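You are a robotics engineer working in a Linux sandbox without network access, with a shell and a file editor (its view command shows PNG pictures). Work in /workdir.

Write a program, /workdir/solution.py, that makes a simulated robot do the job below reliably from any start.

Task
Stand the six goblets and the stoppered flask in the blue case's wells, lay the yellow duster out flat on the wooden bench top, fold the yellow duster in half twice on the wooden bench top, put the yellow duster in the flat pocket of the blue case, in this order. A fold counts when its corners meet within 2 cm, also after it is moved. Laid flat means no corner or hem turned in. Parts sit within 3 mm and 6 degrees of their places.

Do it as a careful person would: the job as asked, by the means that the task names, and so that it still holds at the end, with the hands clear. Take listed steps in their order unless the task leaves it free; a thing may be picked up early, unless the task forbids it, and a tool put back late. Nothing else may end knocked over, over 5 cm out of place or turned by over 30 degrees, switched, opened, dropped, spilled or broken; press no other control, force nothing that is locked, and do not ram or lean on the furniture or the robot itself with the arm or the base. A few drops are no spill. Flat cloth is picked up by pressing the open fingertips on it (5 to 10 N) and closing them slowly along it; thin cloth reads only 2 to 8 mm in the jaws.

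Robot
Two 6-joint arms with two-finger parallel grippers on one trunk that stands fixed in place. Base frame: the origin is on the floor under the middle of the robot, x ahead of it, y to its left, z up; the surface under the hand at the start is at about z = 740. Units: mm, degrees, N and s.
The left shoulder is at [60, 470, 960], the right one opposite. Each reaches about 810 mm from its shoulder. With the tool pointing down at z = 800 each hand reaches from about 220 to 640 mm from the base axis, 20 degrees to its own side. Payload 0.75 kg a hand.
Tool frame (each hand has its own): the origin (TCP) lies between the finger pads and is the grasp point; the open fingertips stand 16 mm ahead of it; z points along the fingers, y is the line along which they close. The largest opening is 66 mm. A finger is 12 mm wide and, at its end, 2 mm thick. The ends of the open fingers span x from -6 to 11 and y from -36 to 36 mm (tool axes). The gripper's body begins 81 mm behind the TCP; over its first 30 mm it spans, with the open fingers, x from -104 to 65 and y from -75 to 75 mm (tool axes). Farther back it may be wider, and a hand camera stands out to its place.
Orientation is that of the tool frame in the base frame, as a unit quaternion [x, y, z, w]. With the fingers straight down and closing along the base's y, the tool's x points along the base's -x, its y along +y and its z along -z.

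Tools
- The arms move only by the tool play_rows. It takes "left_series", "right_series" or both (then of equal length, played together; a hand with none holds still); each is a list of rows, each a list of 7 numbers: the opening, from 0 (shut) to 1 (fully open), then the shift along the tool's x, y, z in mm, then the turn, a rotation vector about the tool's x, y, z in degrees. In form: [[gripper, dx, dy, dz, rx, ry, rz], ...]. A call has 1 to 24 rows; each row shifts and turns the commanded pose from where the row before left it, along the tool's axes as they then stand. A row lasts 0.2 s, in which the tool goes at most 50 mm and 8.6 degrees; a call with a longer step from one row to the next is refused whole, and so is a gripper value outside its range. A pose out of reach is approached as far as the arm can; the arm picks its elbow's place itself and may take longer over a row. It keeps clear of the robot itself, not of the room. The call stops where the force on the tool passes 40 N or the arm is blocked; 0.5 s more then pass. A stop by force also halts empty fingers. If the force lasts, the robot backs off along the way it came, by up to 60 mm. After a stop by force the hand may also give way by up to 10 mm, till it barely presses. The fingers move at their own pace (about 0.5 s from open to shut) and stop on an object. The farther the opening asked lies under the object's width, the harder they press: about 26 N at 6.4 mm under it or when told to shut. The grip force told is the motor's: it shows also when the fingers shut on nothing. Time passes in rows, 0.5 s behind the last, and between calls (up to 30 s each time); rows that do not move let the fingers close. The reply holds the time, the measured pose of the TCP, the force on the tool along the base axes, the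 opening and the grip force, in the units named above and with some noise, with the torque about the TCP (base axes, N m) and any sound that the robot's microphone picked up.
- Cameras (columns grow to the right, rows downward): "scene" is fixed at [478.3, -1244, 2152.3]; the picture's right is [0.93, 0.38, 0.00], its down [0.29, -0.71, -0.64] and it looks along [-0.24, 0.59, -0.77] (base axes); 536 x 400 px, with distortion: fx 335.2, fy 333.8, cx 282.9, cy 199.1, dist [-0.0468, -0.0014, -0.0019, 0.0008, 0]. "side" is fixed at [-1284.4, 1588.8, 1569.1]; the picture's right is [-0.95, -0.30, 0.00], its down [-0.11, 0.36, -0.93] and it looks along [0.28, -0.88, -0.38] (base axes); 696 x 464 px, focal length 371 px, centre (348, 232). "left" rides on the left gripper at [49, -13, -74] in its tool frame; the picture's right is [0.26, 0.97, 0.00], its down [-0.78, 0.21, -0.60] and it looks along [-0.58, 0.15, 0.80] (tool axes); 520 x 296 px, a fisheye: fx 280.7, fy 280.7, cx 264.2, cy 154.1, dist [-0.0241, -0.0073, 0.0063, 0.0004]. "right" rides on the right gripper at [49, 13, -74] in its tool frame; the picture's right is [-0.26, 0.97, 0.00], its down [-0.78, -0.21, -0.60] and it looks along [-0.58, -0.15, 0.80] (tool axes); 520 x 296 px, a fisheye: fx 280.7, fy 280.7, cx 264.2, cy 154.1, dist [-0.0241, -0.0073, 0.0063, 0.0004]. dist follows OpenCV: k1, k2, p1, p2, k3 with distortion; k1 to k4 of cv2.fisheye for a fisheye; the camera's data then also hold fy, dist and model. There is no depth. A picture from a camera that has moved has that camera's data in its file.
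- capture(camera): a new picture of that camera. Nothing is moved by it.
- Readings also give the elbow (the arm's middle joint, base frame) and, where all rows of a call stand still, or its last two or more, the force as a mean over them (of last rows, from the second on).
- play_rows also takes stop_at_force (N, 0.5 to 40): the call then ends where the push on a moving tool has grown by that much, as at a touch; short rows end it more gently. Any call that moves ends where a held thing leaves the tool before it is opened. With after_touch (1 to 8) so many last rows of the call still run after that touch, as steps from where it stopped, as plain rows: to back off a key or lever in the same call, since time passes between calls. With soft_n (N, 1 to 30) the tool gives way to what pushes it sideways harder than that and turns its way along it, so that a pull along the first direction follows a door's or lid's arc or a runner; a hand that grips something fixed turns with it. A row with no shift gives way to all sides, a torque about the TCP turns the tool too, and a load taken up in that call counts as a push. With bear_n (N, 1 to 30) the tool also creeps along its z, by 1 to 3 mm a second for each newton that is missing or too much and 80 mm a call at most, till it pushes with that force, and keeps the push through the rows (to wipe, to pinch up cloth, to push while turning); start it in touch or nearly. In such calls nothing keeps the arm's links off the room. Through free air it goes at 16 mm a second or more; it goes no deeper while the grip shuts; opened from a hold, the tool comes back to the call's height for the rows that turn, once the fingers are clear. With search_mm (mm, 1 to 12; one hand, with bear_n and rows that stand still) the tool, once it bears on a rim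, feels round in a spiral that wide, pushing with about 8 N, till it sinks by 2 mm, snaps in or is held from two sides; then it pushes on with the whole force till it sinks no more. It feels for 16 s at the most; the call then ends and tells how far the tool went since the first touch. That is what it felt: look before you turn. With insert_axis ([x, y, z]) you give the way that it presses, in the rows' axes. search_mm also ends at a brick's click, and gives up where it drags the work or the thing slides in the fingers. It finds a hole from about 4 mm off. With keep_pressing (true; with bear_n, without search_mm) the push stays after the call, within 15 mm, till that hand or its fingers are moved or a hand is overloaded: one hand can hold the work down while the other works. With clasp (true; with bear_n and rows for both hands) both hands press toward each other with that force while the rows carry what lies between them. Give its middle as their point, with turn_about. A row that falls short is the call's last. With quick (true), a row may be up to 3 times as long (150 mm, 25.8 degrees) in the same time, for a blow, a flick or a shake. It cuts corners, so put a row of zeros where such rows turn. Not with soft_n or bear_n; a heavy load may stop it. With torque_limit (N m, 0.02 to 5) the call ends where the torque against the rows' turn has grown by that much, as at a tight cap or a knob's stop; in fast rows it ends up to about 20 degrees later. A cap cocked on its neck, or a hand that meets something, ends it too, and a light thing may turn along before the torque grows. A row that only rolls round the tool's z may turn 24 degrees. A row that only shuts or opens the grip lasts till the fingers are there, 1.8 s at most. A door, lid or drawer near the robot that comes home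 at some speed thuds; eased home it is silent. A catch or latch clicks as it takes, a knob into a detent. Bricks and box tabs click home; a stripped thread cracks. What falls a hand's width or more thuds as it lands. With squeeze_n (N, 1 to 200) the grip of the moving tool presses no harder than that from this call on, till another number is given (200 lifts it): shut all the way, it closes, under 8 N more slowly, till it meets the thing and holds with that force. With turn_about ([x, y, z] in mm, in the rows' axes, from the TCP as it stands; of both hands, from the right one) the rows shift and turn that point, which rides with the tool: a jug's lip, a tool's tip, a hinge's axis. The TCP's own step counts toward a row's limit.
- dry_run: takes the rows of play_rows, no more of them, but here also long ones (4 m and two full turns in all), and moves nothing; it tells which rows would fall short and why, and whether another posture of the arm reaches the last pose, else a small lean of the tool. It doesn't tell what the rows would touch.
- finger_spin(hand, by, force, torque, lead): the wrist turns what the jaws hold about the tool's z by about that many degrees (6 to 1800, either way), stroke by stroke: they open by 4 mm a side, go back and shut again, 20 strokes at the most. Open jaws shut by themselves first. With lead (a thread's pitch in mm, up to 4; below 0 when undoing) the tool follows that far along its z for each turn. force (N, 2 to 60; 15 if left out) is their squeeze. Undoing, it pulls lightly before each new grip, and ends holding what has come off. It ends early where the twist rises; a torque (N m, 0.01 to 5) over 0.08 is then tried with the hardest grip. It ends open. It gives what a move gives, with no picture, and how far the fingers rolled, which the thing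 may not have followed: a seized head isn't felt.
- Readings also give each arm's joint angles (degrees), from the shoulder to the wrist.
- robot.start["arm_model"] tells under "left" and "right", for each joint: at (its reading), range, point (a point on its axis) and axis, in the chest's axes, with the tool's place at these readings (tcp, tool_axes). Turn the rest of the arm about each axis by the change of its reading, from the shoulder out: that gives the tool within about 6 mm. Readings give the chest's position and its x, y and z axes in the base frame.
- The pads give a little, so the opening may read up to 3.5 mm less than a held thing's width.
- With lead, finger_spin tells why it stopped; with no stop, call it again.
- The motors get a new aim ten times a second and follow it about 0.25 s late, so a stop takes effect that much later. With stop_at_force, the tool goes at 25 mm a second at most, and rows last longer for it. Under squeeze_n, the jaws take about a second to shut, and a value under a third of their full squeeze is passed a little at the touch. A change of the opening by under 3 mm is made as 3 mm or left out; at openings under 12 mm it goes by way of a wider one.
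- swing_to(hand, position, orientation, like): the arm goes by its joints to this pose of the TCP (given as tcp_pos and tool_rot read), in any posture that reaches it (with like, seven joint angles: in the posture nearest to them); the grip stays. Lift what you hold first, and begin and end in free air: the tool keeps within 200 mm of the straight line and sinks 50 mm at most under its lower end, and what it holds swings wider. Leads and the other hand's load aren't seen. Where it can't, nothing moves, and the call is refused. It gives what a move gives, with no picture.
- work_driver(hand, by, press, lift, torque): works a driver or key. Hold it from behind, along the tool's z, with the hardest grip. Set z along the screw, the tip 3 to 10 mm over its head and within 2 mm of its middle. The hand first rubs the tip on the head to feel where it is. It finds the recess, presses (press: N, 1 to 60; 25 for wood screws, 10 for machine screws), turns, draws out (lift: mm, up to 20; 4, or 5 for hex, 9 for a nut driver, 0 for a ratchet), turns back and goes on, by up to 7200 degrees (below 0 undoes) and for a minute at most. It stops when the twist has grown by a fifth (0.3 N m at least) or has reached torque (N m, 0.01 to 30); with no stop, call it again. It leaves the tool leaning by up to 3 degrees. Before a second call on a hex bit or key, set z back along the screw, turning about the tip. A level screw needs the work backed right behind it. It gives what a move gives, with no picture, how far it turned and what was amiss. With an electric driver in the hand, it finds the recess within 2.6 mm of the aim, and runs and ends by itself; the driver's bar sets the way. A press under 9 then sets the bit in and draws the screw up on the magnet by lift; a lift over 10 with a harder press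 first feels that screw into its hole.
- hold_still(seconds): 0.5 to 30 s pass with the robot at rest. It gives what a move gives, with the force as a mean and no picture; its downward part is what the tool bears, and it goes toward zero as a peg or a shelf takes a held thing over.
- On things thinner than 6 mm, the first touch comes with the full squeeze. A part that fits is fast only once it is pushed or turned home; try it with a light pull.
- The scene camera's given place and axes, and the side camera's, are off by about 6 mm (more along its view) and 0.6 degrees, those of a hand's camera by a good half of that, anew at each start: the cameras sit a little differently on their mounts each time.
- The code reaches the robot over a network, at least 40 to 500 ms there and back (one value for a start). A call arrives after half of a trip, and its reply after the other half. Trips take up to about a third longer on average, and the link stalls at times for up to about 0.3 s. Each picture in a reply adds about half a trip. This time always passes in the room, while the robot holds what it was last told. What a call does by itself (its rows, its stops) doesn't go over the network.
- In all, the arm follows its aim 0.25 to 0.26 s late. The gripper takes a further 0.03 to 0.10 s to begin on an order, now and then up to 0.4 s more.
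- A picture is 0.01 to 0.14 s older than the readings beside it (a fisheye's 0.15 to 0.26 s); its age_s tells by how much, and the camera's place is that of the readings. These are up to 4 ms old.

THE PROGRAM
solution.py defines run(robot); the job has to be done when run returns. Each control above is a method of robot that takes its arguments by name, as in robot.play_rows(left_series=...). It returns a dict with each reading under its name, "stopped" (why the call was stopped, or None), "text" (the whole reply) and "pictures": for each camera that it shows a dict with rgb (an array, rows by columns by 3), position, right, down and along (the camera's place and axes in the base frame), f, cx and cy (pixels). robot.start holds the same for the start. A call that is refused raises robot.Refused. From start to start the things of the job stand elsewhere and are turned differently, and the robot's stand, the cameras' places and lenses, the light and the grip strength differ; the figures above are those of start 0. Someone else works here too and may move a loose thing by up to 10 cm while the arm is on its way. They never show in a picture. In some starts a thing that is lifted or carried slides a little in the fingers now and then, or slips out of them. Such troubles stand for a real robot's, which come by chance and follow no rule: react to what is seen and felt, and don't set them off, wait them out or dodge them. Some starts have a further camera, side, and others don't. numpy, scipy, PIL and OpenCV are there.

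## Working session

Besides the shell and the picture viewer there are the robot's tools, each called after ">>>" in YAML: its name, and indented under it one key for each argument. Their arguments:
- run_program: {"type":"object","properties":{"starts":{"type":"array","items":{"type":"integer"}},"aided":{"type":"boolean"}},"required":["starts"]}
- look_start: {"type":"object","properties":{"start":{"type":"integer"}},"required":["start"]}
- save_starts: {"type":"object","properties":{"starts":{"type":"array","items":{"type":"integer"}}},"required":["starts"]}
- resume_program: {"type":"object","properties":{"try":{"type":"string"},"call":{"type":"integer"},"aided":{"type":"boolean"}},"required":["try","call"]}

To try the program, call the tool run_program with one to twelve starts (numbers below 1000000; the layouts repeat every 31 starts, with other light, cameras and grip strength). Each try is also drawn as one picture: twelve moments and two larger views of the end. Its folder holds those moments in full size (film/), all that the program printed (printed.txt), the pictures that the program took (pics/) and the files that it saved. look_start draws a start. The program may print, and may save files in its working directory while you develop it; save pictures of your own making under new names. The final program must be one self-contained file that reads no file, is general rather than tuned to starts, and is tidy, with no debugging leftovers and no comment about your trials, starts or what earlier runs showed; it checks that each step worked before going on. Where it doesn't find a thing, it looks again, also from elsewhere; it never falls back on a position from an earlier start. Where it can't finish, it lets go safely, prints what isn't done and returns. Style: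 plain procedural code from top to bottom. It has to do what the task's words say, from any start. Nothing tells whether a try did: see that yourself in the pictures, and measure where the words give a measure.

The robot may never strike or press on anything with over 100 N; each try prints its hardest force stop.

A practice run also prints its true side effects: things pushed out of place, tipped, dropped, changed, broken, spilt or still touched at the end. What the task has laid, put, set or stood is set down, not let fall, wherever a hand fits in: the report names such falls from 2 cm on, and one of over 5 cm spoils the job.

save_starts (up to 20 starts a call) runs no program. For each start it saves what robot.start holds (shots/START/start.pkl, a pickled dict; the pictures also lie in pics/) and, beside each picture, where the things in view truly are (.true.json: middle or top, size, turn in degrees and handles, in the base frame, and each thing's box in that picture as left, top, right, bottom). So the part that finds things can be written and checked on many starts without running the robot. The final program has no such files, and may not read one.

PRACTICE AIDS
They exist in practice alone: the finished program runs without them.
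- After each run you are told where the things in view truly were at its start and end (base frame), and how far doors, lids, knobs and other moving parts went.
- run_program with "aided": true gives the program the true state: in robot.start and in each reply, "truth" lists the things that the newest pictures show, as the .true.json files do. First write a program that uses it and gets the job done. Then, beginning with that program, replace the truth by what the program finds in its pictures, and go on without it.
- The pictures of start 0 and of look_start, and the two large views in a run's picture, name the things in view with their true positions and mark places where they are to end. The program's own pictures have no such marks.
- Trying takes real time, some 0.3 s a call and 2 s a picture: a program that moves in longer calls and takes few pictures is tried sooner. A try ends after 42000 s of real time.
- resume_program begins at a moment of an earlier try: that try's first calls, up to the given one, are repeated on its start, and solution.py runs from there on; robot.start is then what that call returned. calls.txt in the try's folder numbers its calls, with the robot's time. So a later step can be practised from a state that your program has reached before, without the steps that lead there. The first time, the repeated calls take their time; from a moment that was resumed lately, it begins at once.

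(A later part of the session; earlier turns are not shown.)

```bash
cd /workdir; cat src/f_flat.py
```

```text
# ---------------------------------------------------------------- laying the duster out

# Where the hanging duster's lowest corner is to be for each hand to take it, and how high the other hand can hold it.
CORNER_PLACE = {"left": np.array([380.0, 70.0, 1000.0]), "right": np.array([380.0, 80.0, 1110.0])}
HIGHEST = {"left": 1440.0, "right": 1370.0}
DIAGONAL_SPAN = 268.0            # between the hands, at least, when they hold opposite corners
INSET = np.array([64.0, 32.0])   # of a pinch along and from a hem: nearer to the corner, its crease would curl that

# How far the hands are ahead of the lower hem, and how high, while hanging cloth comes to lie on the bench.
LAYING = np.array([(0, 258), (37, 226), (86, 188), (158, 122), (218, 58), (242, 30), (290, 22)])


def take_heap(shape, attempt):
    """Pinch the cloth well inside the place that stands out farthest."""
    way = shape["outline"][np.argmax(np.linalg.norm(shape["outline"] - shape["middle"], axis=1))] - shape["middle"]
    best = shape["middle"] + max(length(way) - 80, 0) * unit(way)
    spots = map_points(np.argwhere(shape["patch"])[::53])
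    costs = [length(spot - best) + 4 * max(26 - depth_in(shape, spot), 0) for spot in spots]
    for spot, twist in product(spots[np.argsort(costs)], (0, 45, 90)):
        T = pinch_pose("left", spot, nearest_yaw("left", spot, heading(way) + twist + 45 * attempt))
        if T is not None and spot[0] > BENCH_EDGE + 22:
            if not pinch("left", T):
                raise Trouble("a pinch missed")
            return
    raise Trouble("the duster lies out of reach")


def swing_paths(hand, T, q):
    """Paths that bring this hand from T, under the other one, to its side with the cloth between them; or None."""
    other, apart = OTHER[hand], tip_of(OTHER[hand]) - carry(T, FINGERTIP)
    span, y = length(apart) - 20, board_side() + 30
    lower = wheel(T, held_at(hand, (320, y) if hand == "right" else (350, y + span), 400, -90 * SIDE[hand]))
    yaws = (-50, np.interp(span, (200, 300), (0, -90))) if other == "left" else (60, 90)
    upper = []
    for P, k in zip(lower, np.linspace(0, 1, len(lower) + 1)[1:]):
        tip = carry(P, FINGERTIP) + span * unit((1 - k) * unit(apart) + k * SIDE[other] * np.array([0.1, 1, 0]))
        upper.append(held_at(other, tip[:2], min(tip[2], HIGHEST[other]) - BENCH, np.interp(k, (0, 1), yaws)))
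    paths = {hand: joint_path(hand, lower, q), other: None if any(P is None for P in upper) else joint_path(other, upper)}
    return None if None in paths.values() else paths


def clamp_plan(hand, tip, hems):
    """How to come at a hanging corner from below with a finger on each face: the way there, and the swing after it."""
    normal, hold, plans = unit(np.cross(*hems)), tip + 28 * unit(unit(hems[0] + hems[1]) + 0.7 * UP), []
    for aside, tilt in product((40, 50, 60), range(150, 99, -10)):
        yaw = bearing(hand, tip) - SIDE[hand] * aside
        x, y, z = aimed(yaw, tilt).T @ normal
        for roll in {wrapped(2 * heading((y, -x))) / 2 + flip for flip in (0, 180, -180)}:
            if abs(roll) < 125:
                plans.append((40 * abs(z) - tilt / 2 + abs(roll) / 4 + abs(aside - 50) / 5, tool_at(hold, yaw, tilt, roll)))
    for _, T in sorted(plans, key=lambda plan: plan[0]):
        before = shifted(T, -100 * T[:3, 2])
        path = joint_path(hand, wheel(tool(hand), before) + line(before, T, 14))
        if path and min(q[4] for q in path) > 15 and clearance(hand, before, FULL) > 20:
            swing = swing_paths(hand, T, path[-1])
            if swing:
                dev_print("clamp", hand, stance(T).round(), "normal off", round(np.degrees(np.arcsin(abs(normal @ T[:3, 2])))))  #DEV
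                return path, swing
    return None


def take_lowest(hand, by_corner):
    """With the duster hanging from the other hand, clamp its lowest corner and bring the hands level. Returns their span."""
    other, place = OTHER[hand], CORNER_PLACE[hand]
    top = place + (1370 - place[2]) * UP
    lead({other: [raised(other, tool(other), max(BENCH + 380 - tip_of(other)[2], 0))]}, speed=28)
    for attempt in range(5):
        top[2] = min(top[2], HIGHEST[other])
        lead({other: [held_at(other, top[:2], top[2] - BENCH, -50 * SIDE[other] + (0, 30, -30)[attempt % 3])]}, speed=25, rest=8)
        corner = lowest_corner(hand, tip_of(other), place[2], 295 if by_corner and attempt < 3 else 60)
        plan = corner and clamp_plan(hand, *corner)
        if not plan:
            top += np.clip(place - corner[0], -60, 60) if corner else (0, 0, 40 * (-1) ** attempt)
            continue
        if not follow({hand: plan[0]}, rest=2) and clamp(hand):
            span = length(tip_of(other) - tip_of(hand))
            dev_print("clamped", ARM[hand]["width"], "span", round(span), "corners in tool", sorted(carry(inverse(tool(hand)), dev_now()).round().tolist(), key=length)[:2])  #DEV
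            if follow(plan[1]) or not all(map(holds_cloth, ARM)):
                raise Trouble("the hands could not be brought level")
            return span
        set_grip(hand, FULL)
        follow({hand: plan[0][::-1]})
    raise Trouble("the hanging duster's lowest corner was missed")


def trailing_corner(shape):
    """The right angle that fits the draped duster's near end: its tip, and the heading of its hem toward the right hand."""
    points = shape["outline"][~shape["doubtful"] & (shape["outline"][:, 0] > BENCH_EDGE + 6)]
    points, fits = points[np.linalg.norm(points - points[np.argmin(points @ toward(-15)[:2])], axis=1) < 110], []
    for angle in range(-93, -20, 3):
        local = points @ turn(2, angle)[:2, :2]
        fits.append(((local - local.min(0)).min(1).mean(), angle, turn(2, angle)[:2, :2] @ local.min(0)))
    _, angle, tip = min(fits, key=lambda fit: fit[0])
    dev_print("apex", tip.round(), angle, "slack", round(min(f[0] for f in fits), 1)); dev_report("")  #DEV
    return tip, angle


def take_third_corner(span):
    """The duster hangs doubled between opposite corners: draw it onto the bench over the near edge, and move the left
    hand to the upper of the two corners that trail. Tells whether it holds there."""
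    y = board_side() + 45
    stations = [(200, 300, 225, 300), (200, 150, 225, 150), (300, 135, 330, 125), (400, 60, 490, 45)]
    lead({"right": [held_at("right", (x, y), height, 85) for x, height, _, _ in stations],
          "left": [held_at("left", (far, y + np.sqrt((span - 12) ** 2 - (far - x) ** 2)), height, -90) for x, _, far, height in stations]}, speed=22)
    dev_now("draped")  #DEV
    let_go(["left"], rise=110)
    for inset in (INSET, INSET + 14):
        shape = shape_from(glance(box_round((BENCH_EDGE + 80, y + 200), 170), twist=45))
        dev_shape(shape, None, "glance")  #DEV
        if shape is None or shape["doubtful"].mean() > 0.9:
            return False
        tip, angle = trailing_corner(shape)
        spot = tip + turn(2, angle)[:2, :2] @ inset
        T = pinch_pose("left", spot, angle)
        if T is None or depth_in(shape, spot) < 22 or spot[0] < BENCH_EDGE + 25 or hands_apart("left", T) < 20:
            return False
        if pinch("left", T):
            return True
        let_go(["left"], rise=110)
    return False


def held_line(span, x, height, aside=0.0):
    y = board_side() + np.interp(x, (300, 550), (55, 42)) + aside
    return {"right": held_at("right", (x, y), height, 88, 34 if span < 225 else 10),
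            "left": held_at("left", (x, y + span), height, -90)}


def sweep(stations, span, speed=20.0):
    """Lead the held hem through stations (x, height, and perhaps a shift to the left) in one smooth move."""
    lines = [held_line(span, *station) for station in stations]
    lead({hand: [poses[hand] for poses in lines] for hand in ARM}, speed)


def hang():
    """Lift the duster clear of the bench with both hands and draw it taut; returns the span."""
    span = length(tip_of("left") - tip_of("right")) - 15
    sweep([(340, 200), (340, 330)], span)
    return stretch()


def lay_flat():
    """Hang the duster by the two held corners and draw it down flat toward the robot."""
    span = length(tip_of("left") - tip_of("right"))
    start = next((x for x in range(540, 400, -4) if all(held_line(span, x, h)["right"] is not None for h in (300, 258))), 400)
    sweep([(start, 300)], span)
    play({hand: still_rows(hand, 4) for hand in ARM})
    sweep([(max(start - ahead, 225), height) for ahead, height in LAYING], span)
    let_go(list(ARM))


def spread(shape, attempt):
    """Hand over hand, get hold of two opposite corners, then of two neighbouring ones, and lay the duster out by them."""
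    take_heap(shape, attempt)
    holder = "left"
    for count in range(6):
        span = take_lowest(OTHER[holder], count > 0)
        if count > 0 and span > DIAGONAL_SPAN:
            dev_mark("diagonal")  #DEV
            holder = "left"
            if take_third_corner(stretch()) and 0.58 * DUSTER < hang() < 0.9 * DUSTER:
                dev_now("hung")  #DEV
                lay_flat()
                return park("right")
        let_go([holder], rise=40)
        park(holder)
        holder = OTHER[holder]
    raise Trouble("no two neighbouring corners were found")


def sides_of(frame):
    return np.linalg.norm(np.roll(frame, -1, 0) - frame, axis=1)


def dents_of(shape, frame):
    """How far the outline stays short of each corner of its frame."""
    return np.array([np.linalg.norm(shape["outline"] - corner, axis=1).min() for corner in frame])


def lies_flat(shape, slack=0.0):
    """Whether the outline is a full square, with no corner or hem missing."""
    frame = frame_of(shape)
    hollow = max(cv2.pointPolygonTest(frame.astype(np.float32), tuple(point), True) for point in shape["outline"][::4])
    dev_print("flat?", round(shape["area"]), "sides", sides_of(frame).round(), "dents", dents_of(shape, frame).round(1), "hollow", round(hollow, 1), "doubt", shape["doubtful"].sum())  #DEV
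    return (shape["area"] > 0.955 * DUSTER ** 2 - 150 * slack and sides_of(frame).min() > DUSTER - 11 - slack / 2
            and max(dents_of(shape, frame).max(), hollow) < 7.5 + slack)


def full_square(shape):
    """The square of the duster's size that holds its outline and touches most of it: its middle and its axes."""
    points, fits = shape["outline"][::3], []
    for angle in range(90):
        axes = turn(2, angle)[:2, :2]
        local = points @ axes
        for middle in product(*zip(local.min(0) + DUSTER / 2, local.max(0) - DUSTER / 2)):
            inside = DUSTER / 2 - np.abs(local - middle).max(1)
            fits.append((np.exp(-(inside / 3) ** 2).sum() - np.sum(inside < -8), axes @ middle, axes))
    return max(fits, key=lambda fit: fit[0])[1:]


def tuck_of(shape, count):
    """The middle of the duster's full square, the way from there to the largest part that is tucked under, and its depth."""
    middle, axes = full_square(shape)
    rim = box_round((0, 0), DUSTER) @ axes.T
    lack = np.array([max(-depth_in(shape, middle + point), 0) for point in rim])
    worst = rim[lack.argmax()] if lack.max() > 7 else axes @ turn(2, 90 * count)[:2, :2] @ (100, 100)
    weights = (lack ** 2 + 1) * (np.linalg.norm(rim - worst, axis=1) < 190)
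    dev_print("lack", round(lack.max()), "at", worst.round())  #DEV
    return middle, unit(weights @ rim), lack.max()


def scrape(middle, way, depth):
    """Let a corner that is turned in hang over the bench's near edge, and draw it back so that the edge unfolds it."""
    out = np.clip(2 * depth + 52, 70, 135)
    spot, edge = middle + (DUSTER / np.sqrt(2) - out - 28) * way, np.array([BENCH_EDGE + 28, board_side() + 250])
    if drag(spot, edge - spot, wrapped(180 - heading(way)), opening=44, back=30):
        dev_now("over the edge")  #DEV
        drag(edge + (290 - out, 0), np.array([out - 10, 0]))


def iron(shape):
    """Draw the duster along the bench, away from whatever is tucked under, till it lies flat or gets no better."""
    areas, stubborn, home = [], False, np.array([435, board_side() + 250])
    while shape is not None and shape["area"] > 0.62 * DUSTER ** 2 and not lies_flat(shape):
        areas.append(shape["area"])
        if len(areas) > 16 or len(areas) > 7 and max(areas[-7:]) < max(areas[:-7]) + 400:
            break
        middle, way, depth = tuck_of(shape, len(areas))
        swivel, stroke = wrapped(180 - heading(way)), -np.clip(2.2 * depth + 25, 58, 165) * way
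        low = (BENCH_EDGE - 10, board_side() + 15) - shape["outline"].min(0)
        high = (680, board_side() + 570) - shape["outline"].max(0)
        shift = np.clip(stroke, low, high)
        cramped = shift @ unit(stroke) < min(0.7 * length(stroke), 70)
        stubborn = stubborn or depth < 50 and (cramped or len(areas) > 1 and areas[-1] < areas[-2] + 1000)
        if stubborn and depth < 50:
            shift = home - middle
            if abs(swivel) < 25:
                scrape(middle, way, depth)
            else:
                slide(shape, shift, np.clip(swivel, -65, 65))
        else:
            shift = np.clip(-stroke, low, high) if cramped else shift
            slide(shape, shift, 0)
        shape = survey(box_round(middle + shift, 340))
        dev_report("ironed")  #DEV
    return shape


def find_duster():
    """Map the duster wherever it lies on the bench."""
    for offset in ((30, 0), (220, 50), (30, 250), (30, -280)):
        shape = survey(box_round(free_middle() + offset, 380))
        if shape is not None:
            return shape
    raise Trouble("the duster was not found on the bench")
```

```bash
cd /workdir; cat src/f_fold.py src/f_pack.py src/i_run.py
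```

```text
# ---------------------------------------------------------------- folding

# As LAYING, for cloth that hangs doubled.
HALF_LAYING = np.array([(0, 138), (24, 114), (60, 86), (104, 48), (130, 18), (144, 8)])
UPPER_SHARE = 0.486              # of the duster for the far half, which comes to lie on top and so reaches farther
OVERHANG = 25.0                  # of the duster over the bench's end, for a clamp on both its faces


def resurvey(points, share):
    """Map the duster again; it has to cover about this share of its full size."""
    shape = survey(points)
    if shape is None or not 0.86 * share < shape["area"] / DUSTER ** 2 < 1.17 * share:
        raise Trouble("the duster does not lie as it should")
    return shape


def lengthwise(frame):
    """The heading of the frame's near and far sides."""
    return heading(frame[3] + frame[2] - frame[0] - frame[1])


def middle_pinches(frame, offset=0.0):
    """Pinches for both hands at the middles of the side hems, with their pleats in line; None if out of reach."""
    right, left = (far + (length(near - far) if near[0] > BENCH_EDGE - 5 else DUSTER) * UPPER_SHARE * unit(near - far)
                   for near, far in (frame[[0, 1]], frame[[3, 2]]))
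    across = unit(left - right)
    for off, inset in product((0, -5, 5, -10, 10), (14, 22, 30, 9)):
        poses = {"left": pinch_pose("left", left - 14 * across, heading(-across)),
                 "right": pinch_pose("right", right + offset + inset * across, heading(across) + off)}
        if all(T is not None for T in poses.values()):
            return poses
    return None


def right_hand_offset(frame):
    """How far from this frame the right hand's own camera sees the duster's right side."""
    spot = np.r_[(frame[0] + frame[1]) / 2 + 30 * unit(frame[3] - frame[0]), BENCH]
    poses = (viewing_pose("right", spot, bearing("right", spot) + 10, tilt, 380) for tilt in (0, 5, 10, 15))
    go("right", first_reachable("right", poses), grip=FULL, rest=2)
    shape = shape_from(bench_map(snap("right")))
    normals, offsets = [[0.1, 0], [0, 0.1]], [0, 0]
    for a, b in ((frame[0], frame[1]), (frame[1], frame[2]), (frame[0], frame[3])) if shape else ():
        normal = toward(heading(b - a) + 90)[:2]
        along, off = ((shape["outline"][~shape["doubtful"]] - a) @ way for way in (unit(b - a), normal))
        near = (np.abs(off) < 16) & (along > 20) & (along < 150)
        if near.sum() > 25 and max(a[0], b[0]) > BENCH_EDGE + 100 or near.sum() > 25 and min(a[0], b[0]) > BENCH_EDGE - 5:
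            normals, offsets = normals + [normal], offsets + [np.median(off[near])]
    dev_print("right sees", np.round(normals[2:], 1).tolist(), np.round(offsets[2:], 1)); dev_shape(shape, None, "glance")  #DEV
    return np.linalg.lstsq(normals, offsets, rcond=None)[0]


def folding_place(yaw):
    """Where the flat duster's middle is to lie for the right hand to reach the middle of its right hem."""
    y = board_side() + 56
    for x in range(395, 295, -5):
        if pinch_pose("right", (x + 18, y), yaw) is not None:
            return np.array([x, y]) + 122 * toward(yaw)[:2]
    raise Trouble("the right hand cannot reach the bench beside the case")


def take_middles(shape):
    """Slide the flat duster to where both hands reach it, and pinch the middles of its side hems.

    Returns how far its far hem lies to the left of its near one."""
    yaw = 86
    goal = folding_place(yaw)
    for _ in range(8):
        frame = frame_of(shape)
        frame = np.roll(frame, -int(np.argmin([abs(wrapped(heading(frame[k - 1] - frame[k]) - yaw)) for k in range(4)])), 0)
        poses = middle_pinches(frame) and middle_pinches(frame, right_hand_offset(frame))
        dev_print("frame", frame.round().tolist(), "goal", goal.round(), yaw); dev_report("")  #DEV
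        if poses is not None:
            dev_mark("placed")  #DEV
            press_on("right", poses["right"])        # so that the other pinch does not shift the cloth under it
            if not (pinch("left", poses["left"]) and gather("right", poses["right"])):
                raise Trouble("a pinch missed")
            dev_now("pinched")  #DEV
            return DUSTER * unit(frame[1] + frame[2] - frame[0] - frame[3]) @ unit(frame[2] - frame[1])
        slide(shape, goal - frame.mean(0), yaw - lengthwise(frame))
        shape = resurvey(box_round(goal, 330), 0.95)
    raise Trouble("the flat duster could not be slid within both hands' reach")


def first_fold(shape, slack):
    """Lift the duster by its middle line till both halves hang together, and lay them down."""
    skew = take_middles(shape)
    lead({hand: [raised(hand, tool(hand), 150)] for hand in ARM}, speed=14)
    span, drift = length(tip_of("left") - tip_of("right")), np.clip(4 * skew, 0, 36)
    sweep([(436, 170, drift)], span - 5)
    span = stretch() - 10
    dev_print("skew", round(skew, 1), "drift", round(drift)); dev_now("hanging"); dev_mark("fold1up")  #DEV
    # Drawn down a little sideways, the upper half comes to lie that way on the lower one.
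    sweep([(436 - ahead, height, drift * (1 - ahead / HALF_LAYING[-1, 0])) for ahead, height in HALF_LAYING], span, speed=14)
    let_go(list(ARM))
    park("right")
    strip = resurvey(box_round((360, board_side() + 180), 300), 0.5)
    dev_folded("FOLD1", strip); dev_mark("fold1")  #DEV
    if np.any(sides_of(frame_of(strip)) > np.tile([DUSTER / 2 + 6, DUSTER + 14], 2) + slack):
        raise Trouble("the corners do not meet after the first fold")
    return strip


def bench_end():
    """How far to the left the bench reaches: there the colour of its wood ends."""
    for y in (520, 620, 420) if "bench end" not in WORLD else ():
        go("left", overhead(box_round((420, y), 300), 90), grip=FULL, rest=2)
        view = snap("left")
        r, _, b = np.moveaxis(view["image"] + 8, -1, 0)
        warmth = np.where(ARM["left"]["fingers"] | grown(yellowness(view) > 0.6, 3), np.nan, np.log(r / b))
        warmth = sample(warmth.astype(np.float32), project(view, level_grid(280, 520, y - 150, y + 250, BENCH, 1.0)), np.nan)
        steps = np.ma.masked_invalid(cv2.blur(warmth[:, :-8] - warmth[:, 8:], (5, 1)))
        step = np.where(steps.count(0) > 60, np.ma.median(steps, 0).filled(0), 0)
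        dev_print("bench end", y - 146 + step.argmax(), step.max(), view["T"][:3, 3].round(), "board says", carry(WORLD["board"], [-45, 727, 0])[1])  #DEV
        if step.max() > 0.1 and steps.count(0)[max(step.argmax() - 6, 0):step.argmax() + 7].min() > 60:
            WORLD["bench end"] = y - 146.0 + step.argmax()
            break
    if "bench end" not in WORLD:
        raise Trouble("the bench's left end was not found")
    return WORLD["bench end"]


def sloping(spot, height, lean, yaw=0.0):
    """The left hand's pose with its fingers leaning to the left (or right) and closing in that plane."""
    R = turn(2, yaw) @ turn(0, lean) @ aimed(0)
    return pose(np.array([spot[0], spot[1], BENCH + height]) - R @ FINGERTIP, R)


def from_outside(spot, height, yaw=0.0):
    """The left hand's pose for reaching in over the bench's end, as level as the arm can hold it."""
    poses = [sloping(spot, height, -lean, yaw) for lean in range(56, 30, -4)]
    return next((T for T in poses if reachable("left", shifted(T, (0, 45, 0)))), poses[-1])


def felt_end():
    """Where the left fingertips meet the bench's end; the camera may see it some millimetres off."""
    if "felt end" not in WORLD:
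        T = from_outside((390, bench_end() + 16), -14)
        go("left", shifted(T, (0, 20, 90)), grip=0)
        move("left", T, speed=20)
        play({"left": still_rows("left", 14)}, bear_n=2, insert_axis=(-T[1, :3]).tolist())
        WORLD["felt end"] = np.clip(tip_of("left")[1] - 1, bench_end() - 12, bench_end() + 12)
        dev_print("felt", tip_of("left").round(1), "seen", bench_end(), ARM["left"]["force"])  #DEV
        trace("left", line(tool("left"), T) + line(T, shifted(T, (0, 20, 90))))
    return WORLD["felt end"]


def slide_to_end(shape, share, size):
    """Draw the folded duster, `size` long, along the bench till its left side sticks out over the bench's end."""
    for _ in range(8):
        frame = frame_of(shape)
        along = toward(lengthwise(frame))[:2]
        if frame[:, 1].max() > bench_end():      # what droops looks shorter than it is
            frame[2:] += (size - (frame[2:].mean(0) - frame[:2].mean(0)) @ along) * along
        end = frame[2:].mean(0)
        shift, swivel = np.array([np.clip(end[0], 345, 395), bench_end() + OVERHANG]) - end, 90 - lengthwise(frame)
        dev_print("to end", shift.round(), round(swivel), "size", round(size))  #DEV
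        if -5 < shift[1] < 5 and abs(swivel) < 5 and abs(shift[0]) < 15:
            return frame
        if shift[1] > 150:
            shift = shift * min(1, 170 / length(shift), (shift[1] - 40) / shift[1])
        arm = -58 * along if shift[1] > 0 else -(size - 40) * along
        drag(end + arm, shift + turn(2, swivel)[:2, :2] @ arm - arm, swivel, across=True)
        shape = resurvey(frame + shift, share)
    raise Trouble("the folded duster could not be slid to the bench's end")


def clamp_end(shape, share, inset):
    """Slide the folded duster to the bench's end, and clamp what sticks out `inset` from its far corner.

    The lower finger comes up under the cloth, which may droop, and stays there while the jaws shut."""
    size = min(sides_of(frame_of(shape))[[1, 3]].mean(), DUSTER if share > 0.3 else DUSTER / 2 + 8)
    end = felt_end()
    for _ in range(3):
        frame = slide_to_end(shape, share, size)
        dev_folded("at end", shape, frame); WORLD["frame"] = frame; dev_mark("atend%d" % round(1 / share))  #DEV
        yaw, outward = lengthwise(frame) - 90, toward(lengthwise(frame))
        spot = frame[2] + inset * unit(frame[3] - frame[2])
        T = from_outside(spot + (end + 2 - spot[1]) * outward[:2], 1, yaw)
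        widths, upper = np.linspace(FULL, 0, 8), T[:3, 1] * np.sign(T[2, 1])
        closing = [shifted(T, width / 2 * upper) for width in widths]
        low = shifted(closing[0], 1.5 * outward + (12 - FULL * upper[2]) * UP)
        before = shifted(low, 55 * outward + 12 * UP)
        go("left", shifted(before, 110 * UP), grip=FULL)
        trace("left", line(tool("left"), before) + line(before, low, 14) + line(low, closing[0], 12), rest=1)
        trace("left", closing, grips=widths, rest=3)
        if holds_cloth("left"):
            dev_print("clamp tip", tip_of("left").round(1), ARM["left"]["width"], ARM["left"]["force"], stance(T).round()); dev_now("clamped")  #DEV
            return frame, stance(T)[4]
        unclamp()
        shape = resurvey(frame, share)
    raise Trouble("the clamp at the bench's end missed")


def unclamp():
    set_grip("left", 16)
    T = tool("left")
    trace("left", line(T, shifted(T, -45 * T[:3, 2]), 9))
    lead({"left": [raised("left", tool("left"), 60)]})


def second_fold(strip, slack):
    """Clamp one end of the strip and carry it over to the other end."""
    frame, lean = clamp_end(strip, 0.5, 52)
    yaw, tip = lengthwise(frame) - 90, tip_of("left")[:2]
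    way = -toward(yaw + 90)[:2]
    reach = (frame[1:3].mean(0) - tip) @ way - 3.5
    lead({"left": [sloping(tip + reach * (1 - np.cos(a)) * way, 4 + 4 * a / np.pi + 0.88 * reach * np.sin(a) ** 1.4,
                           (50 + lean) * a / np.pi - lean, yaw) for a in np.linspace(0, np.pi, 29)[1:]]}, speed=30, rest=1)
    unclamp()
    square = resurvey(box_round(frame.mean(0) + 70 * way, 190), 0.25)
    dev_folded("FOLD2", square); dev_mark("fold2")  #DEV
    if sides_of(frame_of(square)).max() > DUSTER / 2 + 14 + slack:
        raise Trouble("the corners do not meet after the second fold")
    return square


# ---------------------------------------------------------------- into the pocket

# The way of the clamp beside the corners, from the pocket's middle. Its last stroke draws out a lengthwise pleat.
INTO_POCKET = [(-16, -66, 122), (-12, -50, 102), (-5, -18, 72), (3, 15, 42), (8, 36, 18), (12, 44, 9), (37, 45, 9)]


def turn_square(square):
    """Turn the folded duster by a quarter, pressing near its corners, so that its hems face the bench's end."""
    frame = frame_of(square)
    spot = frame[1] + 58 * unit(frame.mean(0) - frame[1])
    goal = np.array([405, min(spot[1] + 170, bench_end() - 55)])
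    if not drag(spot, goal - spot, 180 - lengthwise(frame), opening=44, across=True):
        raise Trouble("the folded duster is out of reach")
    square = resurvey(box_round(goal - 30, 190), 0.25)
    dev_folded("turned", square)  #DEV
    return square


def over_pocket(x, y, height):
    """The left hand's pose over a place in the pocket, leaning as far as the reach needs."""
    spot = carry(WORLD["case"], POCKET_MIDDLE + (x, y, 0))
    for lean in range(20, 80, 2):
        T = sloping(spot, POCKET - BENCH + height, -lean, heading(WORLD["case"][:3, 0]))
        if reachable("left", shifted(T, 10 * toward(bearing("left", spot)))):
            return T
    return None


def look_into_pocket():
    go("left", overhead(box_round(carry(WORLD["case"], POCKET_MIDDLE), 200), 135), grip=FULL, rest=2)
    view = snap("left")
    refind_case(view)
    return shape_from(bench_map(view, POCKET + 4))


def carry_to_pocket(square):
    """Clamp all layers of the square beside their corners, and bring it to the pocket."""
    look_into_pocket()
    clamp_end(turn_square(square), 0.25, 38)
    lay_in_pocket()


def lay_in_pocket():
    """Lift the clamped square and draw it down into the pocket from the right to the left."""
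    tip = tip_of("left")[:2]
    lead({"left": [sloping(tip - (0, back), height, lean) for back, height, lean in ((10, 60, -30), (50, 150, -20), (110, 210, -20))]}, speed=14)
    lead({"left": [over_pocket(-10, -55, 190)]}, speed=22, rest=5)
    lead({"left": [over_pocket(*station) for station in INTO_POCKET]}, speed=12, rest=1)
    unclamp()


def in_pocket():
    """Look whether the duster lies wholly in the pocket."""
    shape = look_into_pocket()
    dev_shape(shape, None, "glance"); dev_folded("PACKED", shape); dev_mark("packed")  #DEV
    dev_print("room", shape and np.r_[POCKET_SIZE / 2 + pocket_places(shape["outline"]).min(0), POCKET_SIZE / 2 - pocket_places(shape["outline"]).max(0)].round())  #DEV
    return (shape is not None and shape["area"] > 0.19 * DUSTER ** 2
            and np.all(np.abs(pocket_places(shape["outline"])) < POCKET_SIZE / 2 + 3))


def see_to_duster():
    """Lay the duster out, fold it twice and put it in the pocket; after a mishap, begin again."""
    WORLD["rods"] = [(carry(WORLD["case"], (x, y, POCKET)), carry(WORLD["case"], (x, y, 885 if radius > 20 else 830)), radius + 3)
                     for x, y, radius in WELLS]
    park("right")
    for attempt in range(14):
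        try:
            shape = iron(find_duster())
            if shape is None:
                continue
            if not lies_flat(shape, min(2.0 * attempt, 7)):
                dev_print("SPREAD"); dev_budget()  #DEV
                spread(shape, attempt)
                continue
            dev_report("FLAT"); dev_mark("flat")  #DEV
            slack = 0.4 * attempt
            carry_to_pocket(second_fold(first_fold(shape, slack), slack))
            if in_pocket():
                return
        except Trouble as trouble:
            print("The duster is begun again: %s." % trouble)
            dev_print("MISHAP", trouble); dev_now("mishap")  #DEV
            put_duster_down()
    raise Trouble("the duster has been begun too often")


# ---------------------------------------------------------------- the job

def get_ready(robot):
    """Let each arm learn its errors from the case, with the other one out of its way."""
    wake_up(robot)
    for hand in ("right", "left"):
        park(OTHER[hand])
        calibrate(hand)
    park("left")


def let_go_safely():
    """Set down whatever is still held, and take both hands clear."""
    if ARM["right"]["grip"] == 0 and holding():
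        anchor("right")
        move("right", raised("right", tool("right"), BENCH + 5 - tip_of("right")[2]), speed=8, stop_at_force=14)
        set_grip("right", 46)
    put_duster_down()


def run(robot):
    undone = ["the goblets and the stoppered flask are not all in their wells", "the duster is not folded and in the pocket"]
    try:
        get_ready(robot)
        stand_set()
        undone.pop(0)
        see_to_duster()
        print("The job is done.")
    except Trouble as trouble:
        print("Stopped, because %s. Not done: %s." % (trouble, "; ".join(undone)))
        dev_print("STOPPED", trouble)  #DEV
    try:
        let_go_safely()
    except Trouble as trouble:
        print("The hands are not both clear: %s." % trouble)
        dev_print("NOT CLEAR", trouble)  #DEV
```

```bash
cd /workdir; awk '/SET DONE/,0' runs/075_start22/log.txt | grep -v "map view\| then \|case [0-9]" | sed 's/\.0//g; s/, /,/g' | cut -c1-190 | head -150
```

```text
[233 444s] SET DONE
[236 450s] flat? 22235 sides [140. 232. 111. 187.] dents [17.9 28.1 24.3 21.5] hollow 37.1 doubt 4
[236 450s] SPREAD
[240 459s] pinch left [612. 249. 744.] yaw 51 tilt 0 down [ 1.7  0.2 -7.3 -0.2 -0.6  0.2] [-5.7  2.4  8.1]
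[243 466s]  width 1.9
[256 490s] lowest right [ 353.  140. 1141.] views 4 hang 231 angle 141 ('c0','err',array([-1., 4., 3.]),'others',array([ -3.,  8., 97.,153.]))
[256 490s] clamp right [ 352.  152. 1166.  104.  140.  -26.] normal off 5
[260 503s] clamped 1.9 span 223 corners in tool [[18,-2,-5],[-25,-56,-48]]
[277 533s] lowest left [ 372.   81. 1020.] views 4 hang 347 angle 94 ('c2','err',array([ 1.,-1., 1.]),'others',array([ -1.,116.,132.,338.]))
[277 533s] clamp left [ 373.   87. 1048. -111.  110.   -0.] normal off 80
[281 546s] clamped 1.5 span 322 corners in tool [[32,-5,15],[-102,8,-13]]
[283 553s] MARK diagonal call 283
[284 557s] stretch [ 6.2 27.1 -0.8] span 328 [(1.5,array([ 6.4,-3.5, 4.3])),(1.5,array([-0.9,-1.4, 1.5]))]
[285 561s] stretch [ 2.7 22.5  0.7] span 351 [(1.5,array([ 9.8,-4.8, 7.3])),(1.5,array([-1.1,-1.4, 0.8]))]
[290 570s] draped open 0.49 top 817 corners [[399,6,808],[280,224,741],[488,384,785],[333,225,741]] sides [257,267,227,239,390,53] {}
[294 579s] glance view 88 n 1 area 33016 open 0.52
[294 579s] apex [273. 221.] -57 slack 1.2
[294 579s]  open 0.52 top 817 corners [[399,6,808],[280,224,741],[502,373,741],[333,224,741]] sides [257,268,226,238,387,53] {}
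[297 586s] pinch left [335. 185. 744.] yaw -57 tilt 0 down [ 1.1 -0.2 -5.9 -0.2 -0.3 -0.2] [-0.8  1.6 10.1]
[300 592s]  width 1.5
[302 600s] stretch [ 1.7 23.5 -3.7] span 181 [(1.5,array([ 6.3,-6.4, 3.3])),(1.5,array([ -8.6,-11.6, -6.2]))]
[305 602s] hung open 0.17 top 1088 corners [[339,16,1076],[322,235,1042],[295,234,860],[343,60,837]] sides [223,184,183,243,311,271] {}
[317 636s] flat? 55448 sides [262. 231. 255. 286.] dents [20.3 51.3 18.8 18.7] hollow 47.6 doubt 0
[317 636s] lack 56 at [144. 134.]
[320 646s] drag [384. 190.] [ 97. 112.] 0 miss [ 0.8 -3.4 -6.6 -0.5 -0.3 -0. ] [-9.7  3.5  7. ]
[325 658s] ironed open 0.8 top 775 corners [[306,124,741],[318,392,742],[475,316,741],[569,132,742]] sides [268,174,206,263,255,361] {}
[325 658s] flat? 62966 sides [278. 209. 256. 281.] dents [ 4.3 10.  12.4 13.7] hollow 10 doubt 0
[325 658s] lack 79 at [129. 148.]
[328 669s] drag [380. 174.] [ -78. -118.] 0 miss [ 4.2  0.8 -5.1 -0.1 -0.1  0.3] [-3.1  8.9  7.8]
[332 675s] ironed open 0.85 top 776 corners [[235,13,740],[239,285,742],[416,258,741],[503,43,742]] sides [272,179,232,269,305,358] {}
[332 675s] flat? 67123 sides [285. 245. 255. 284.] dents [ 5.6  9.7 20.  26.4] hollow 21.4 doubt 0
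[332 675s] lack 55 at [121. 155.]
[335 685s] drag [402. 220.] [ 80. 121.] 0 miss [ 2.3 -4.  -7.4 -0.2  0.  -0. ] [-8.7 -0.1  6.6]
[339 692s] ironed open 0.85 top 769 corners [[325,114,741],[309,383,742],[477,358,741],[588,154,742]] sides [270,170,232,267,287,362] {}
[339 692s] flat? 66441 sides [281. 243. 240. 284.] dents [ 7.   8.8 29.1  8.6] hollow 22.9 doubt 0
[339 692s] lack 65 at [113. 161.]
[342 702s] drag [369. 163.] [ -82. -111.] 0 miss [ 4.2 -1.6 -5.2 -0.3 -0.2  0.5] [-4.4 10.4  7.5]
[346 708s] ironed open 0.95 top 754 corners [[251,9,741],[222,276,737],[478,318,743],[517,55,742]] sides [269,259,266,270,384,369] {}
[346 708s] flat? 75059 sides [278. 269. 280. 275.] dents [ 4.4  5.3  4.7 15.3] hollow 12.5 doubt 0
[346 708s] lack 16 at [-157.  118.]
[350 720s] drag [449. 152.] [48. -7.] 0 miss [-1.  -3.9 -6.6 -0.2 -0.1 -0.4] [-13.    8.6   7.8]
[355 730s] ironed open 0.97 top 750 corners [[295,-1,741],[260,266,742],[520,312,741],[560,42,742]] sides [269,264,273,268,385,374] {}
[355 730s] flat? 76108 sides [281. 272. 275. 273.] dents [4.5 5.5 6.6 4.9] hollow 5 doubt 0
[355 730s] flat? 76108 sides [281. 272. 275. 273.] dents [4.5 5.5 6.6 4.9] hollow 5 doubt 0
[355 730s] FLAT open 0.97 top 750 corners [[295,-1,741],[260,266,742],[520,312,741],[560,42,742]] sides [269,264,273,268,385,374] {}
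[356 731s] MARK flat call 356
[358 735s] right sees [[-0.2,1],[-1,-0.1],[-1,-0.1]] [ 0.7 -0.2 -2.1]
[358 735s] glance view 96 n 1 area 64429 open 0.97
[358 735s] frame [[289,-2],[566,43],[527,312],[255,269]] goal [404. 161.] 86
[358 735s]  open 0.97 top 750 corners [[295,-1,741],[260,266,742],[520,312,741],[560,42,742]] sides [269,264,273,268,385,374] {}
[359 736s] MARK placed call 359
[363 744s] pinch right [431.  36. 744.] yaw -262 tilt 18 down [-0.7  2.  -1.6  0.6 -0.2 -0.1] [ -9.9 -12.3   8.5]
[366 751s] pinch left [397. 277. 744.] yaw -82 tilt 0 down [ 0.6 -1.4 -6.6 -0.3 -0.3  0. ] [-0.7  0.4  9.4]
[369 757s]  width 1.9
[372 769s]  width 1.9
[373 769s] pinched open 0.84 top 774 corners [[318,3,741],[286,274,742],[501,314,741],[551,46,742]] sides [273,218,272,237,361,349] {}
[376 778s] stretch [ 1.4 14.9 -4.8] span 255 [(1.9,array([ 7.3,-5.1,-0.7])),(1.9,array([17. ,21.2, 0.9]))]
[378 780s] skew 4 drift 16
[379 780s] hanging open 0.11 top 928 corners [[423,35,793],[416,304,798],[447,322,813],[445,51,792]] sides [269,39,272,27,288,255] {}
[380 781s] MARK fold1up call 380
[386 797s] FOLD1 area 39949 sides [140,293,140,279] dents [4,9,12,7] open 0.50 corners [[410,20,742],[414,295,741],[405,308,741],[417,35,745]] APART [15,16]
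[387 799s] MARK fold1 call 387
[387 799s] MISHAP the corners do not meet after the first fold
[388 799s] mishap open 0.5 top 756 corners [[410,20,742],[414,295,741],[405,308,741],[417,35,745]] sides [275,15,272,16,287,260] {}
[397 820s] flat? 39008 sides [136. 293. 138. 277.] dents [ 3.   9.5 12.2  8.4] hollow 8.4 doubt 0
[397 820s] SPREAD
[401 828s] pinch left [374. 236. 744.] yaw -20 tilt 0 down [-1.8  1.5 -6.1  0.2  0.  -0.2] [-3.8  2.8  9.3]
[404 845s]  width 1.9
[417 868s] lowest right [ 320.   84. 1077.] views 5 hang 292 angle 84 ('c0','err',array([1.,1.,2.]),'others',array([ -2., 65.,128.,252.]))
[417 868s] clamp right [ 326.   82. 1104.  115.  150.   57.] normal off 33
[421 880s] clamped 1.5 span 257 corners in tool [[29,-2,-20],[-33,-23,43]]
[438 910s] lowest left [ 358.  102. 1055.] views 3 hang 319 angle 108 ('c2','err',array([ 1.,-0., 1.]),'others',array([ -1.,123.,131.,309.]))
[438 910s] clamp left [ 361.  109. 1082.  -91.  120.   -4.] normal off 55
[456 949s] lowest left [ 354.  100. 1058.] views 4 hang 315 angle 92 ('c2','err',array([1.,0.,2.]),'others',array([ -2.,122.,130.,308.]))
[456 949s] clamp left [ 354.  108. 1084. -102.  120.    2.] normal off 77
[474 987s] lowest left [ 354.   98. 1061.] views 3 hang 318 angle 96 ('c2','err',array([1.,1.,2.]),'others',array([ -2.,123.,131.,308.]))
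[474 987s] clamp left [ 356.  108. 1087.  -92.  120.  -14.] normal off 58
[492 1025s] lowest left [ 356.  102. 1049.] views 3 hang 320 angle 110 ('c2','err',array([ 1.,-1., 0.]),'others',array([ -0.,124.,133.,310.]))
[492 1025s] clamp left [ 359.  109. 1076.  -91.  120.   -2.] normal off 57
[510 1064s] lowest left [ 356.  101. 1057.] views 3 hang 315 angle 96 ('c2','err',array([1.,1.,1.]),'others',array([ -1.,123.,132.,309.]))
[510 1064s] clamp left [ 358.  110. 1083.  -91.  120.  -13.] normal off 57
[516 1086s] MISHAP the hanging duster's lowest corner was missed
[517 1086s] mishap open 0.1 top 1400 corners [[359,34,1369],[340,81,1183],[354,98,1059],[399,19,1192]] sides [193,126,162,182,317,86] {}
[530 1119s] flat? 20171 sides [175. 176. 171. 164.] dents [79.  18.   6.8 31. ] hollow 71.5 doubt 0
[530 1119s] SPREAD
[533 1127s] pinch left [343.  52. 744.] yaw -108 tilt 0 down [-0.8 -0.8 -4.4 -0.3 -0.2 -0.1] [-0.8  1.8  9.2]
[536 1138s]  width 2.6
[549 1160s] lowest right [ 333.   79. 1211.] views 3 hang 165 angle 106 ('c2','err',array([-64.,-18.,-15.]),'others',array([ -2., 15.,124.,174.]))
[549 1160s] clamp right [ 344.   80. 1237.  124.  150.   57.] normal off 25
[553 1173s] clamped 1.5 span 137 corners in tool [[-50,-33,-7],[-30,-81,3]]
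[603 1255s] lowest left [ 315.   52. 1125.] views 5 hang 252 angle 84 ('c0','err',array([ 2.,-1., 2.]),'others',array([ -2., 35.,135.,181.]))
[603 1255s] clamp left [ 323.   58. 1151. -119.  130.  -13.] normal off 1
[607 1267s] clamped 1.5 span 226 corners in tool [[38,3,-2],[-77,40,-67]]
[624 1299s] lowest right [ 398.   67. 1068.] views 4 hang 303 angle 85 ('c2','err',array([ 9.,10.,-1.]),'others',array([  1., 97.,139.,284.]))
[624 1299s] clamp right [ 395.   62. 1096.   98.  150.   26.] normal off 38
[628 1311s] clamped 1.5 span 267 corners in tool [[24,5,-20],[27,-1,97]]
[645 1342s] lowest left [ 394.   63. 1055.] views 5 hang 320 angle 130 ('c0','err',array([ 2.,-1., 2.]),'others',array([ -2.,101.,114.,306.]))
[645 1342s] clamp left [ 395.   60. 1083.  -91.  120.   15.] normal off 23
[649 1355s] clamped 1.5 span 287 corners in tool [[34,-6,-1],[-73,45,1]]
[651 1362s] MARK diagonal call 651
[652 1366s] stretch [ 6.7 28.  -1.5] span 305 [(1.5,array([ 6.4,-4.4, 4.6])),(1.5,array([0.6,0.4,4.1]))]
[653 1370s] stretch [ 1.3 15.7 -0.4] span 321 [(1.5,array([ 9.7,-6. , 7.8])),(1.5,array([-0.3,-0.4, 2.8]))]
[658 1380s] draped open 0.38 top 835 corners [[506,342,809],[302,201,741],[392,-9,824],[332,200,742]] sides [257,243,232,235,370,30] {}
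[662 1388s] glance view 167 n 1 area 28842 open 0.47
[662 1388s] apex [296. 203.] -60 slack 1.3
[662 1388s]  open 0.47 top 835 corners [[534,331,742],[301,201,741],[393,-8,824],[331,197,742]] sides [267,243,229,243,376,30] {}
[665 1395s] pinch left [356. 163. 744.] yaw -60 tilt 0 down [ 2.  -0.  -6.  -0.1 -0.3 -0.2] [0.  0.7 9.9]
[668 1402s]  width 1.9
[670 1410s] stretch [ 1.3 23.  -3.8] span 157 [(1.9,array([ 7.1,-8.1, 4. ])),(1.5,array([ -8.4,-11.4, -6.2]))]
[688 1438s] lowest left [ 390.   87. 1050.] views 4 hang 321 angle 72 ('c0','err',array([ 2.,-0., 2.]),'others',array([ -2.,105.,123.,309.]))
[688 1438s] clamp left [ 390.   89. 1078.  -99.  130.  -23.] normal off 36
[692 1450s] clamped 1.5 span 289 corners in tool [[33,3,-2],[-37,-61,55]]
[694 1458s] MARK diagonal call 694
[695 1462s] stretch [ 5.9 27.1 -1.2] span 304 [(1.5,array([ 7.7,-5.2, 6.5])),(1.5,array([0.6,0.7,4.2]))]
[696 1466s] stretch [ 1.3 12.4 -0. ] span 316 [(1.5,array([ 9.9,-6.5, 7.8])),(1.5,array([ 0.1,-0.1, 2.9]))]
[701 1475s] draped open 0.28 top 829 corners [[502,344,811],[416,239,741],[396,-7,824],[391,191,741]] sides [153,261,215,202,367,55] {}
[705 1484s] glance view 173 n 1 area 18162 open 0.31
[705 1484s] apex [359. 141.] -27 slack 20
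[705 1484s]  open 0.31 top 830 corners [[480,342,748],[406,232,741],[395,-6,824],[393,189,741]] sides [134,252,212,177,367,45] {}
[709 1492s] pinch left [431. 141. 744.] yaw -27 tilt 0 down [-0.5 -1.7 -4.4 -0.5  0.1 -0.2] [-2.6  1.6  9.7]
[712 1502s]  width 1.9
[714 1510s] stretch [-0.7  8.1 -5.5] span 117 [(1.9,array([ 6.9,-9.9, 3.9])),(1.5,array([ -8.8,-10.7, -6.5]))]
[732 1538s] lowest left [ 397.   88. 1047.] views 5 hang 322 angle 134 ('c0','err',array([1.,0.,2.]),'others',array([ -2.,105.,126.,308.]))
[732 1538s] clamp left [ 403.   86. 1075.  -89.  110.   12.] normal off 48
[736 1555s] clamped 1.9 span 297 corners in tool [[27,-6,-4],[-85,-37,30]]
[738 1562s] MARK diagonal call 738
[739 1566s] stretch [ 5.7 27.3 -2.1] span 306 [(2.2,array([ 6.4,-4.3, 4.6])),(1.5,array([0.5,0.1,3.9]))]
[740 1570s] stretch [ 1.8 16.   0.2] span 321 [(2.2,array([ 9.7,-5.9, 8. ])),(1.5,array([-1.6,-2.6, 0.7]))]
[745 1580s] draped open 0.27 top 829 corners [[484,349,808],[409,242,741],[396,-5,818],[358,178,741]] sides [148,259,203,223,366,81] {}
[749 1589s] glance view 179 n 1 area 17285 open 0.3
[749 1589s] apex [346. 161.] -39 slack 10.9
[749 1589s]  open 0.3 top 829 corners [[499,338,756],[407,237,741],[394,-4,818],[357,171,741]] sides [138,253,195,220,364,82] {}
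[753 1596s] pinch left [416. 145. 744.] yaw -39 tilt 0 down [ 0.3 -1.4 -5.2 -0.3 -0.3  0.3] [-2.5  2.2  9.7]
[756 1607s]  width 1.9
[758 1615s] stretch [-1.9 15.1 -3.9] span 125 [(1.9,array([ 7.1,-9.7, 4.2])),(1.5,array([-7.1,-9.4,-5.2]))]
[763 1625s] MISHAP no two neighbouring corners were found
[764 1625s] mishap open 09 top 1101 corners [[327,61,741],[311,30,834],[346,7,1081],[387,-20,882]] sides [99,251,205,173,345,103] {}
[777 1656s] flat? 14980 sides [ 98. 182. 104. 161.] dents [39.  15.2 22.1 12.8] hollow 34 doubt 0
[777 1656s] SPREAD
[777 1656s] File "solution.py",line 2731,in run | File "solution.py",line 2796,in main | File "solution.py",line 2608,in run | File "solution.py",line 1848,in see_to_duster | File "solution.
[777 1656s] real time 4816
```

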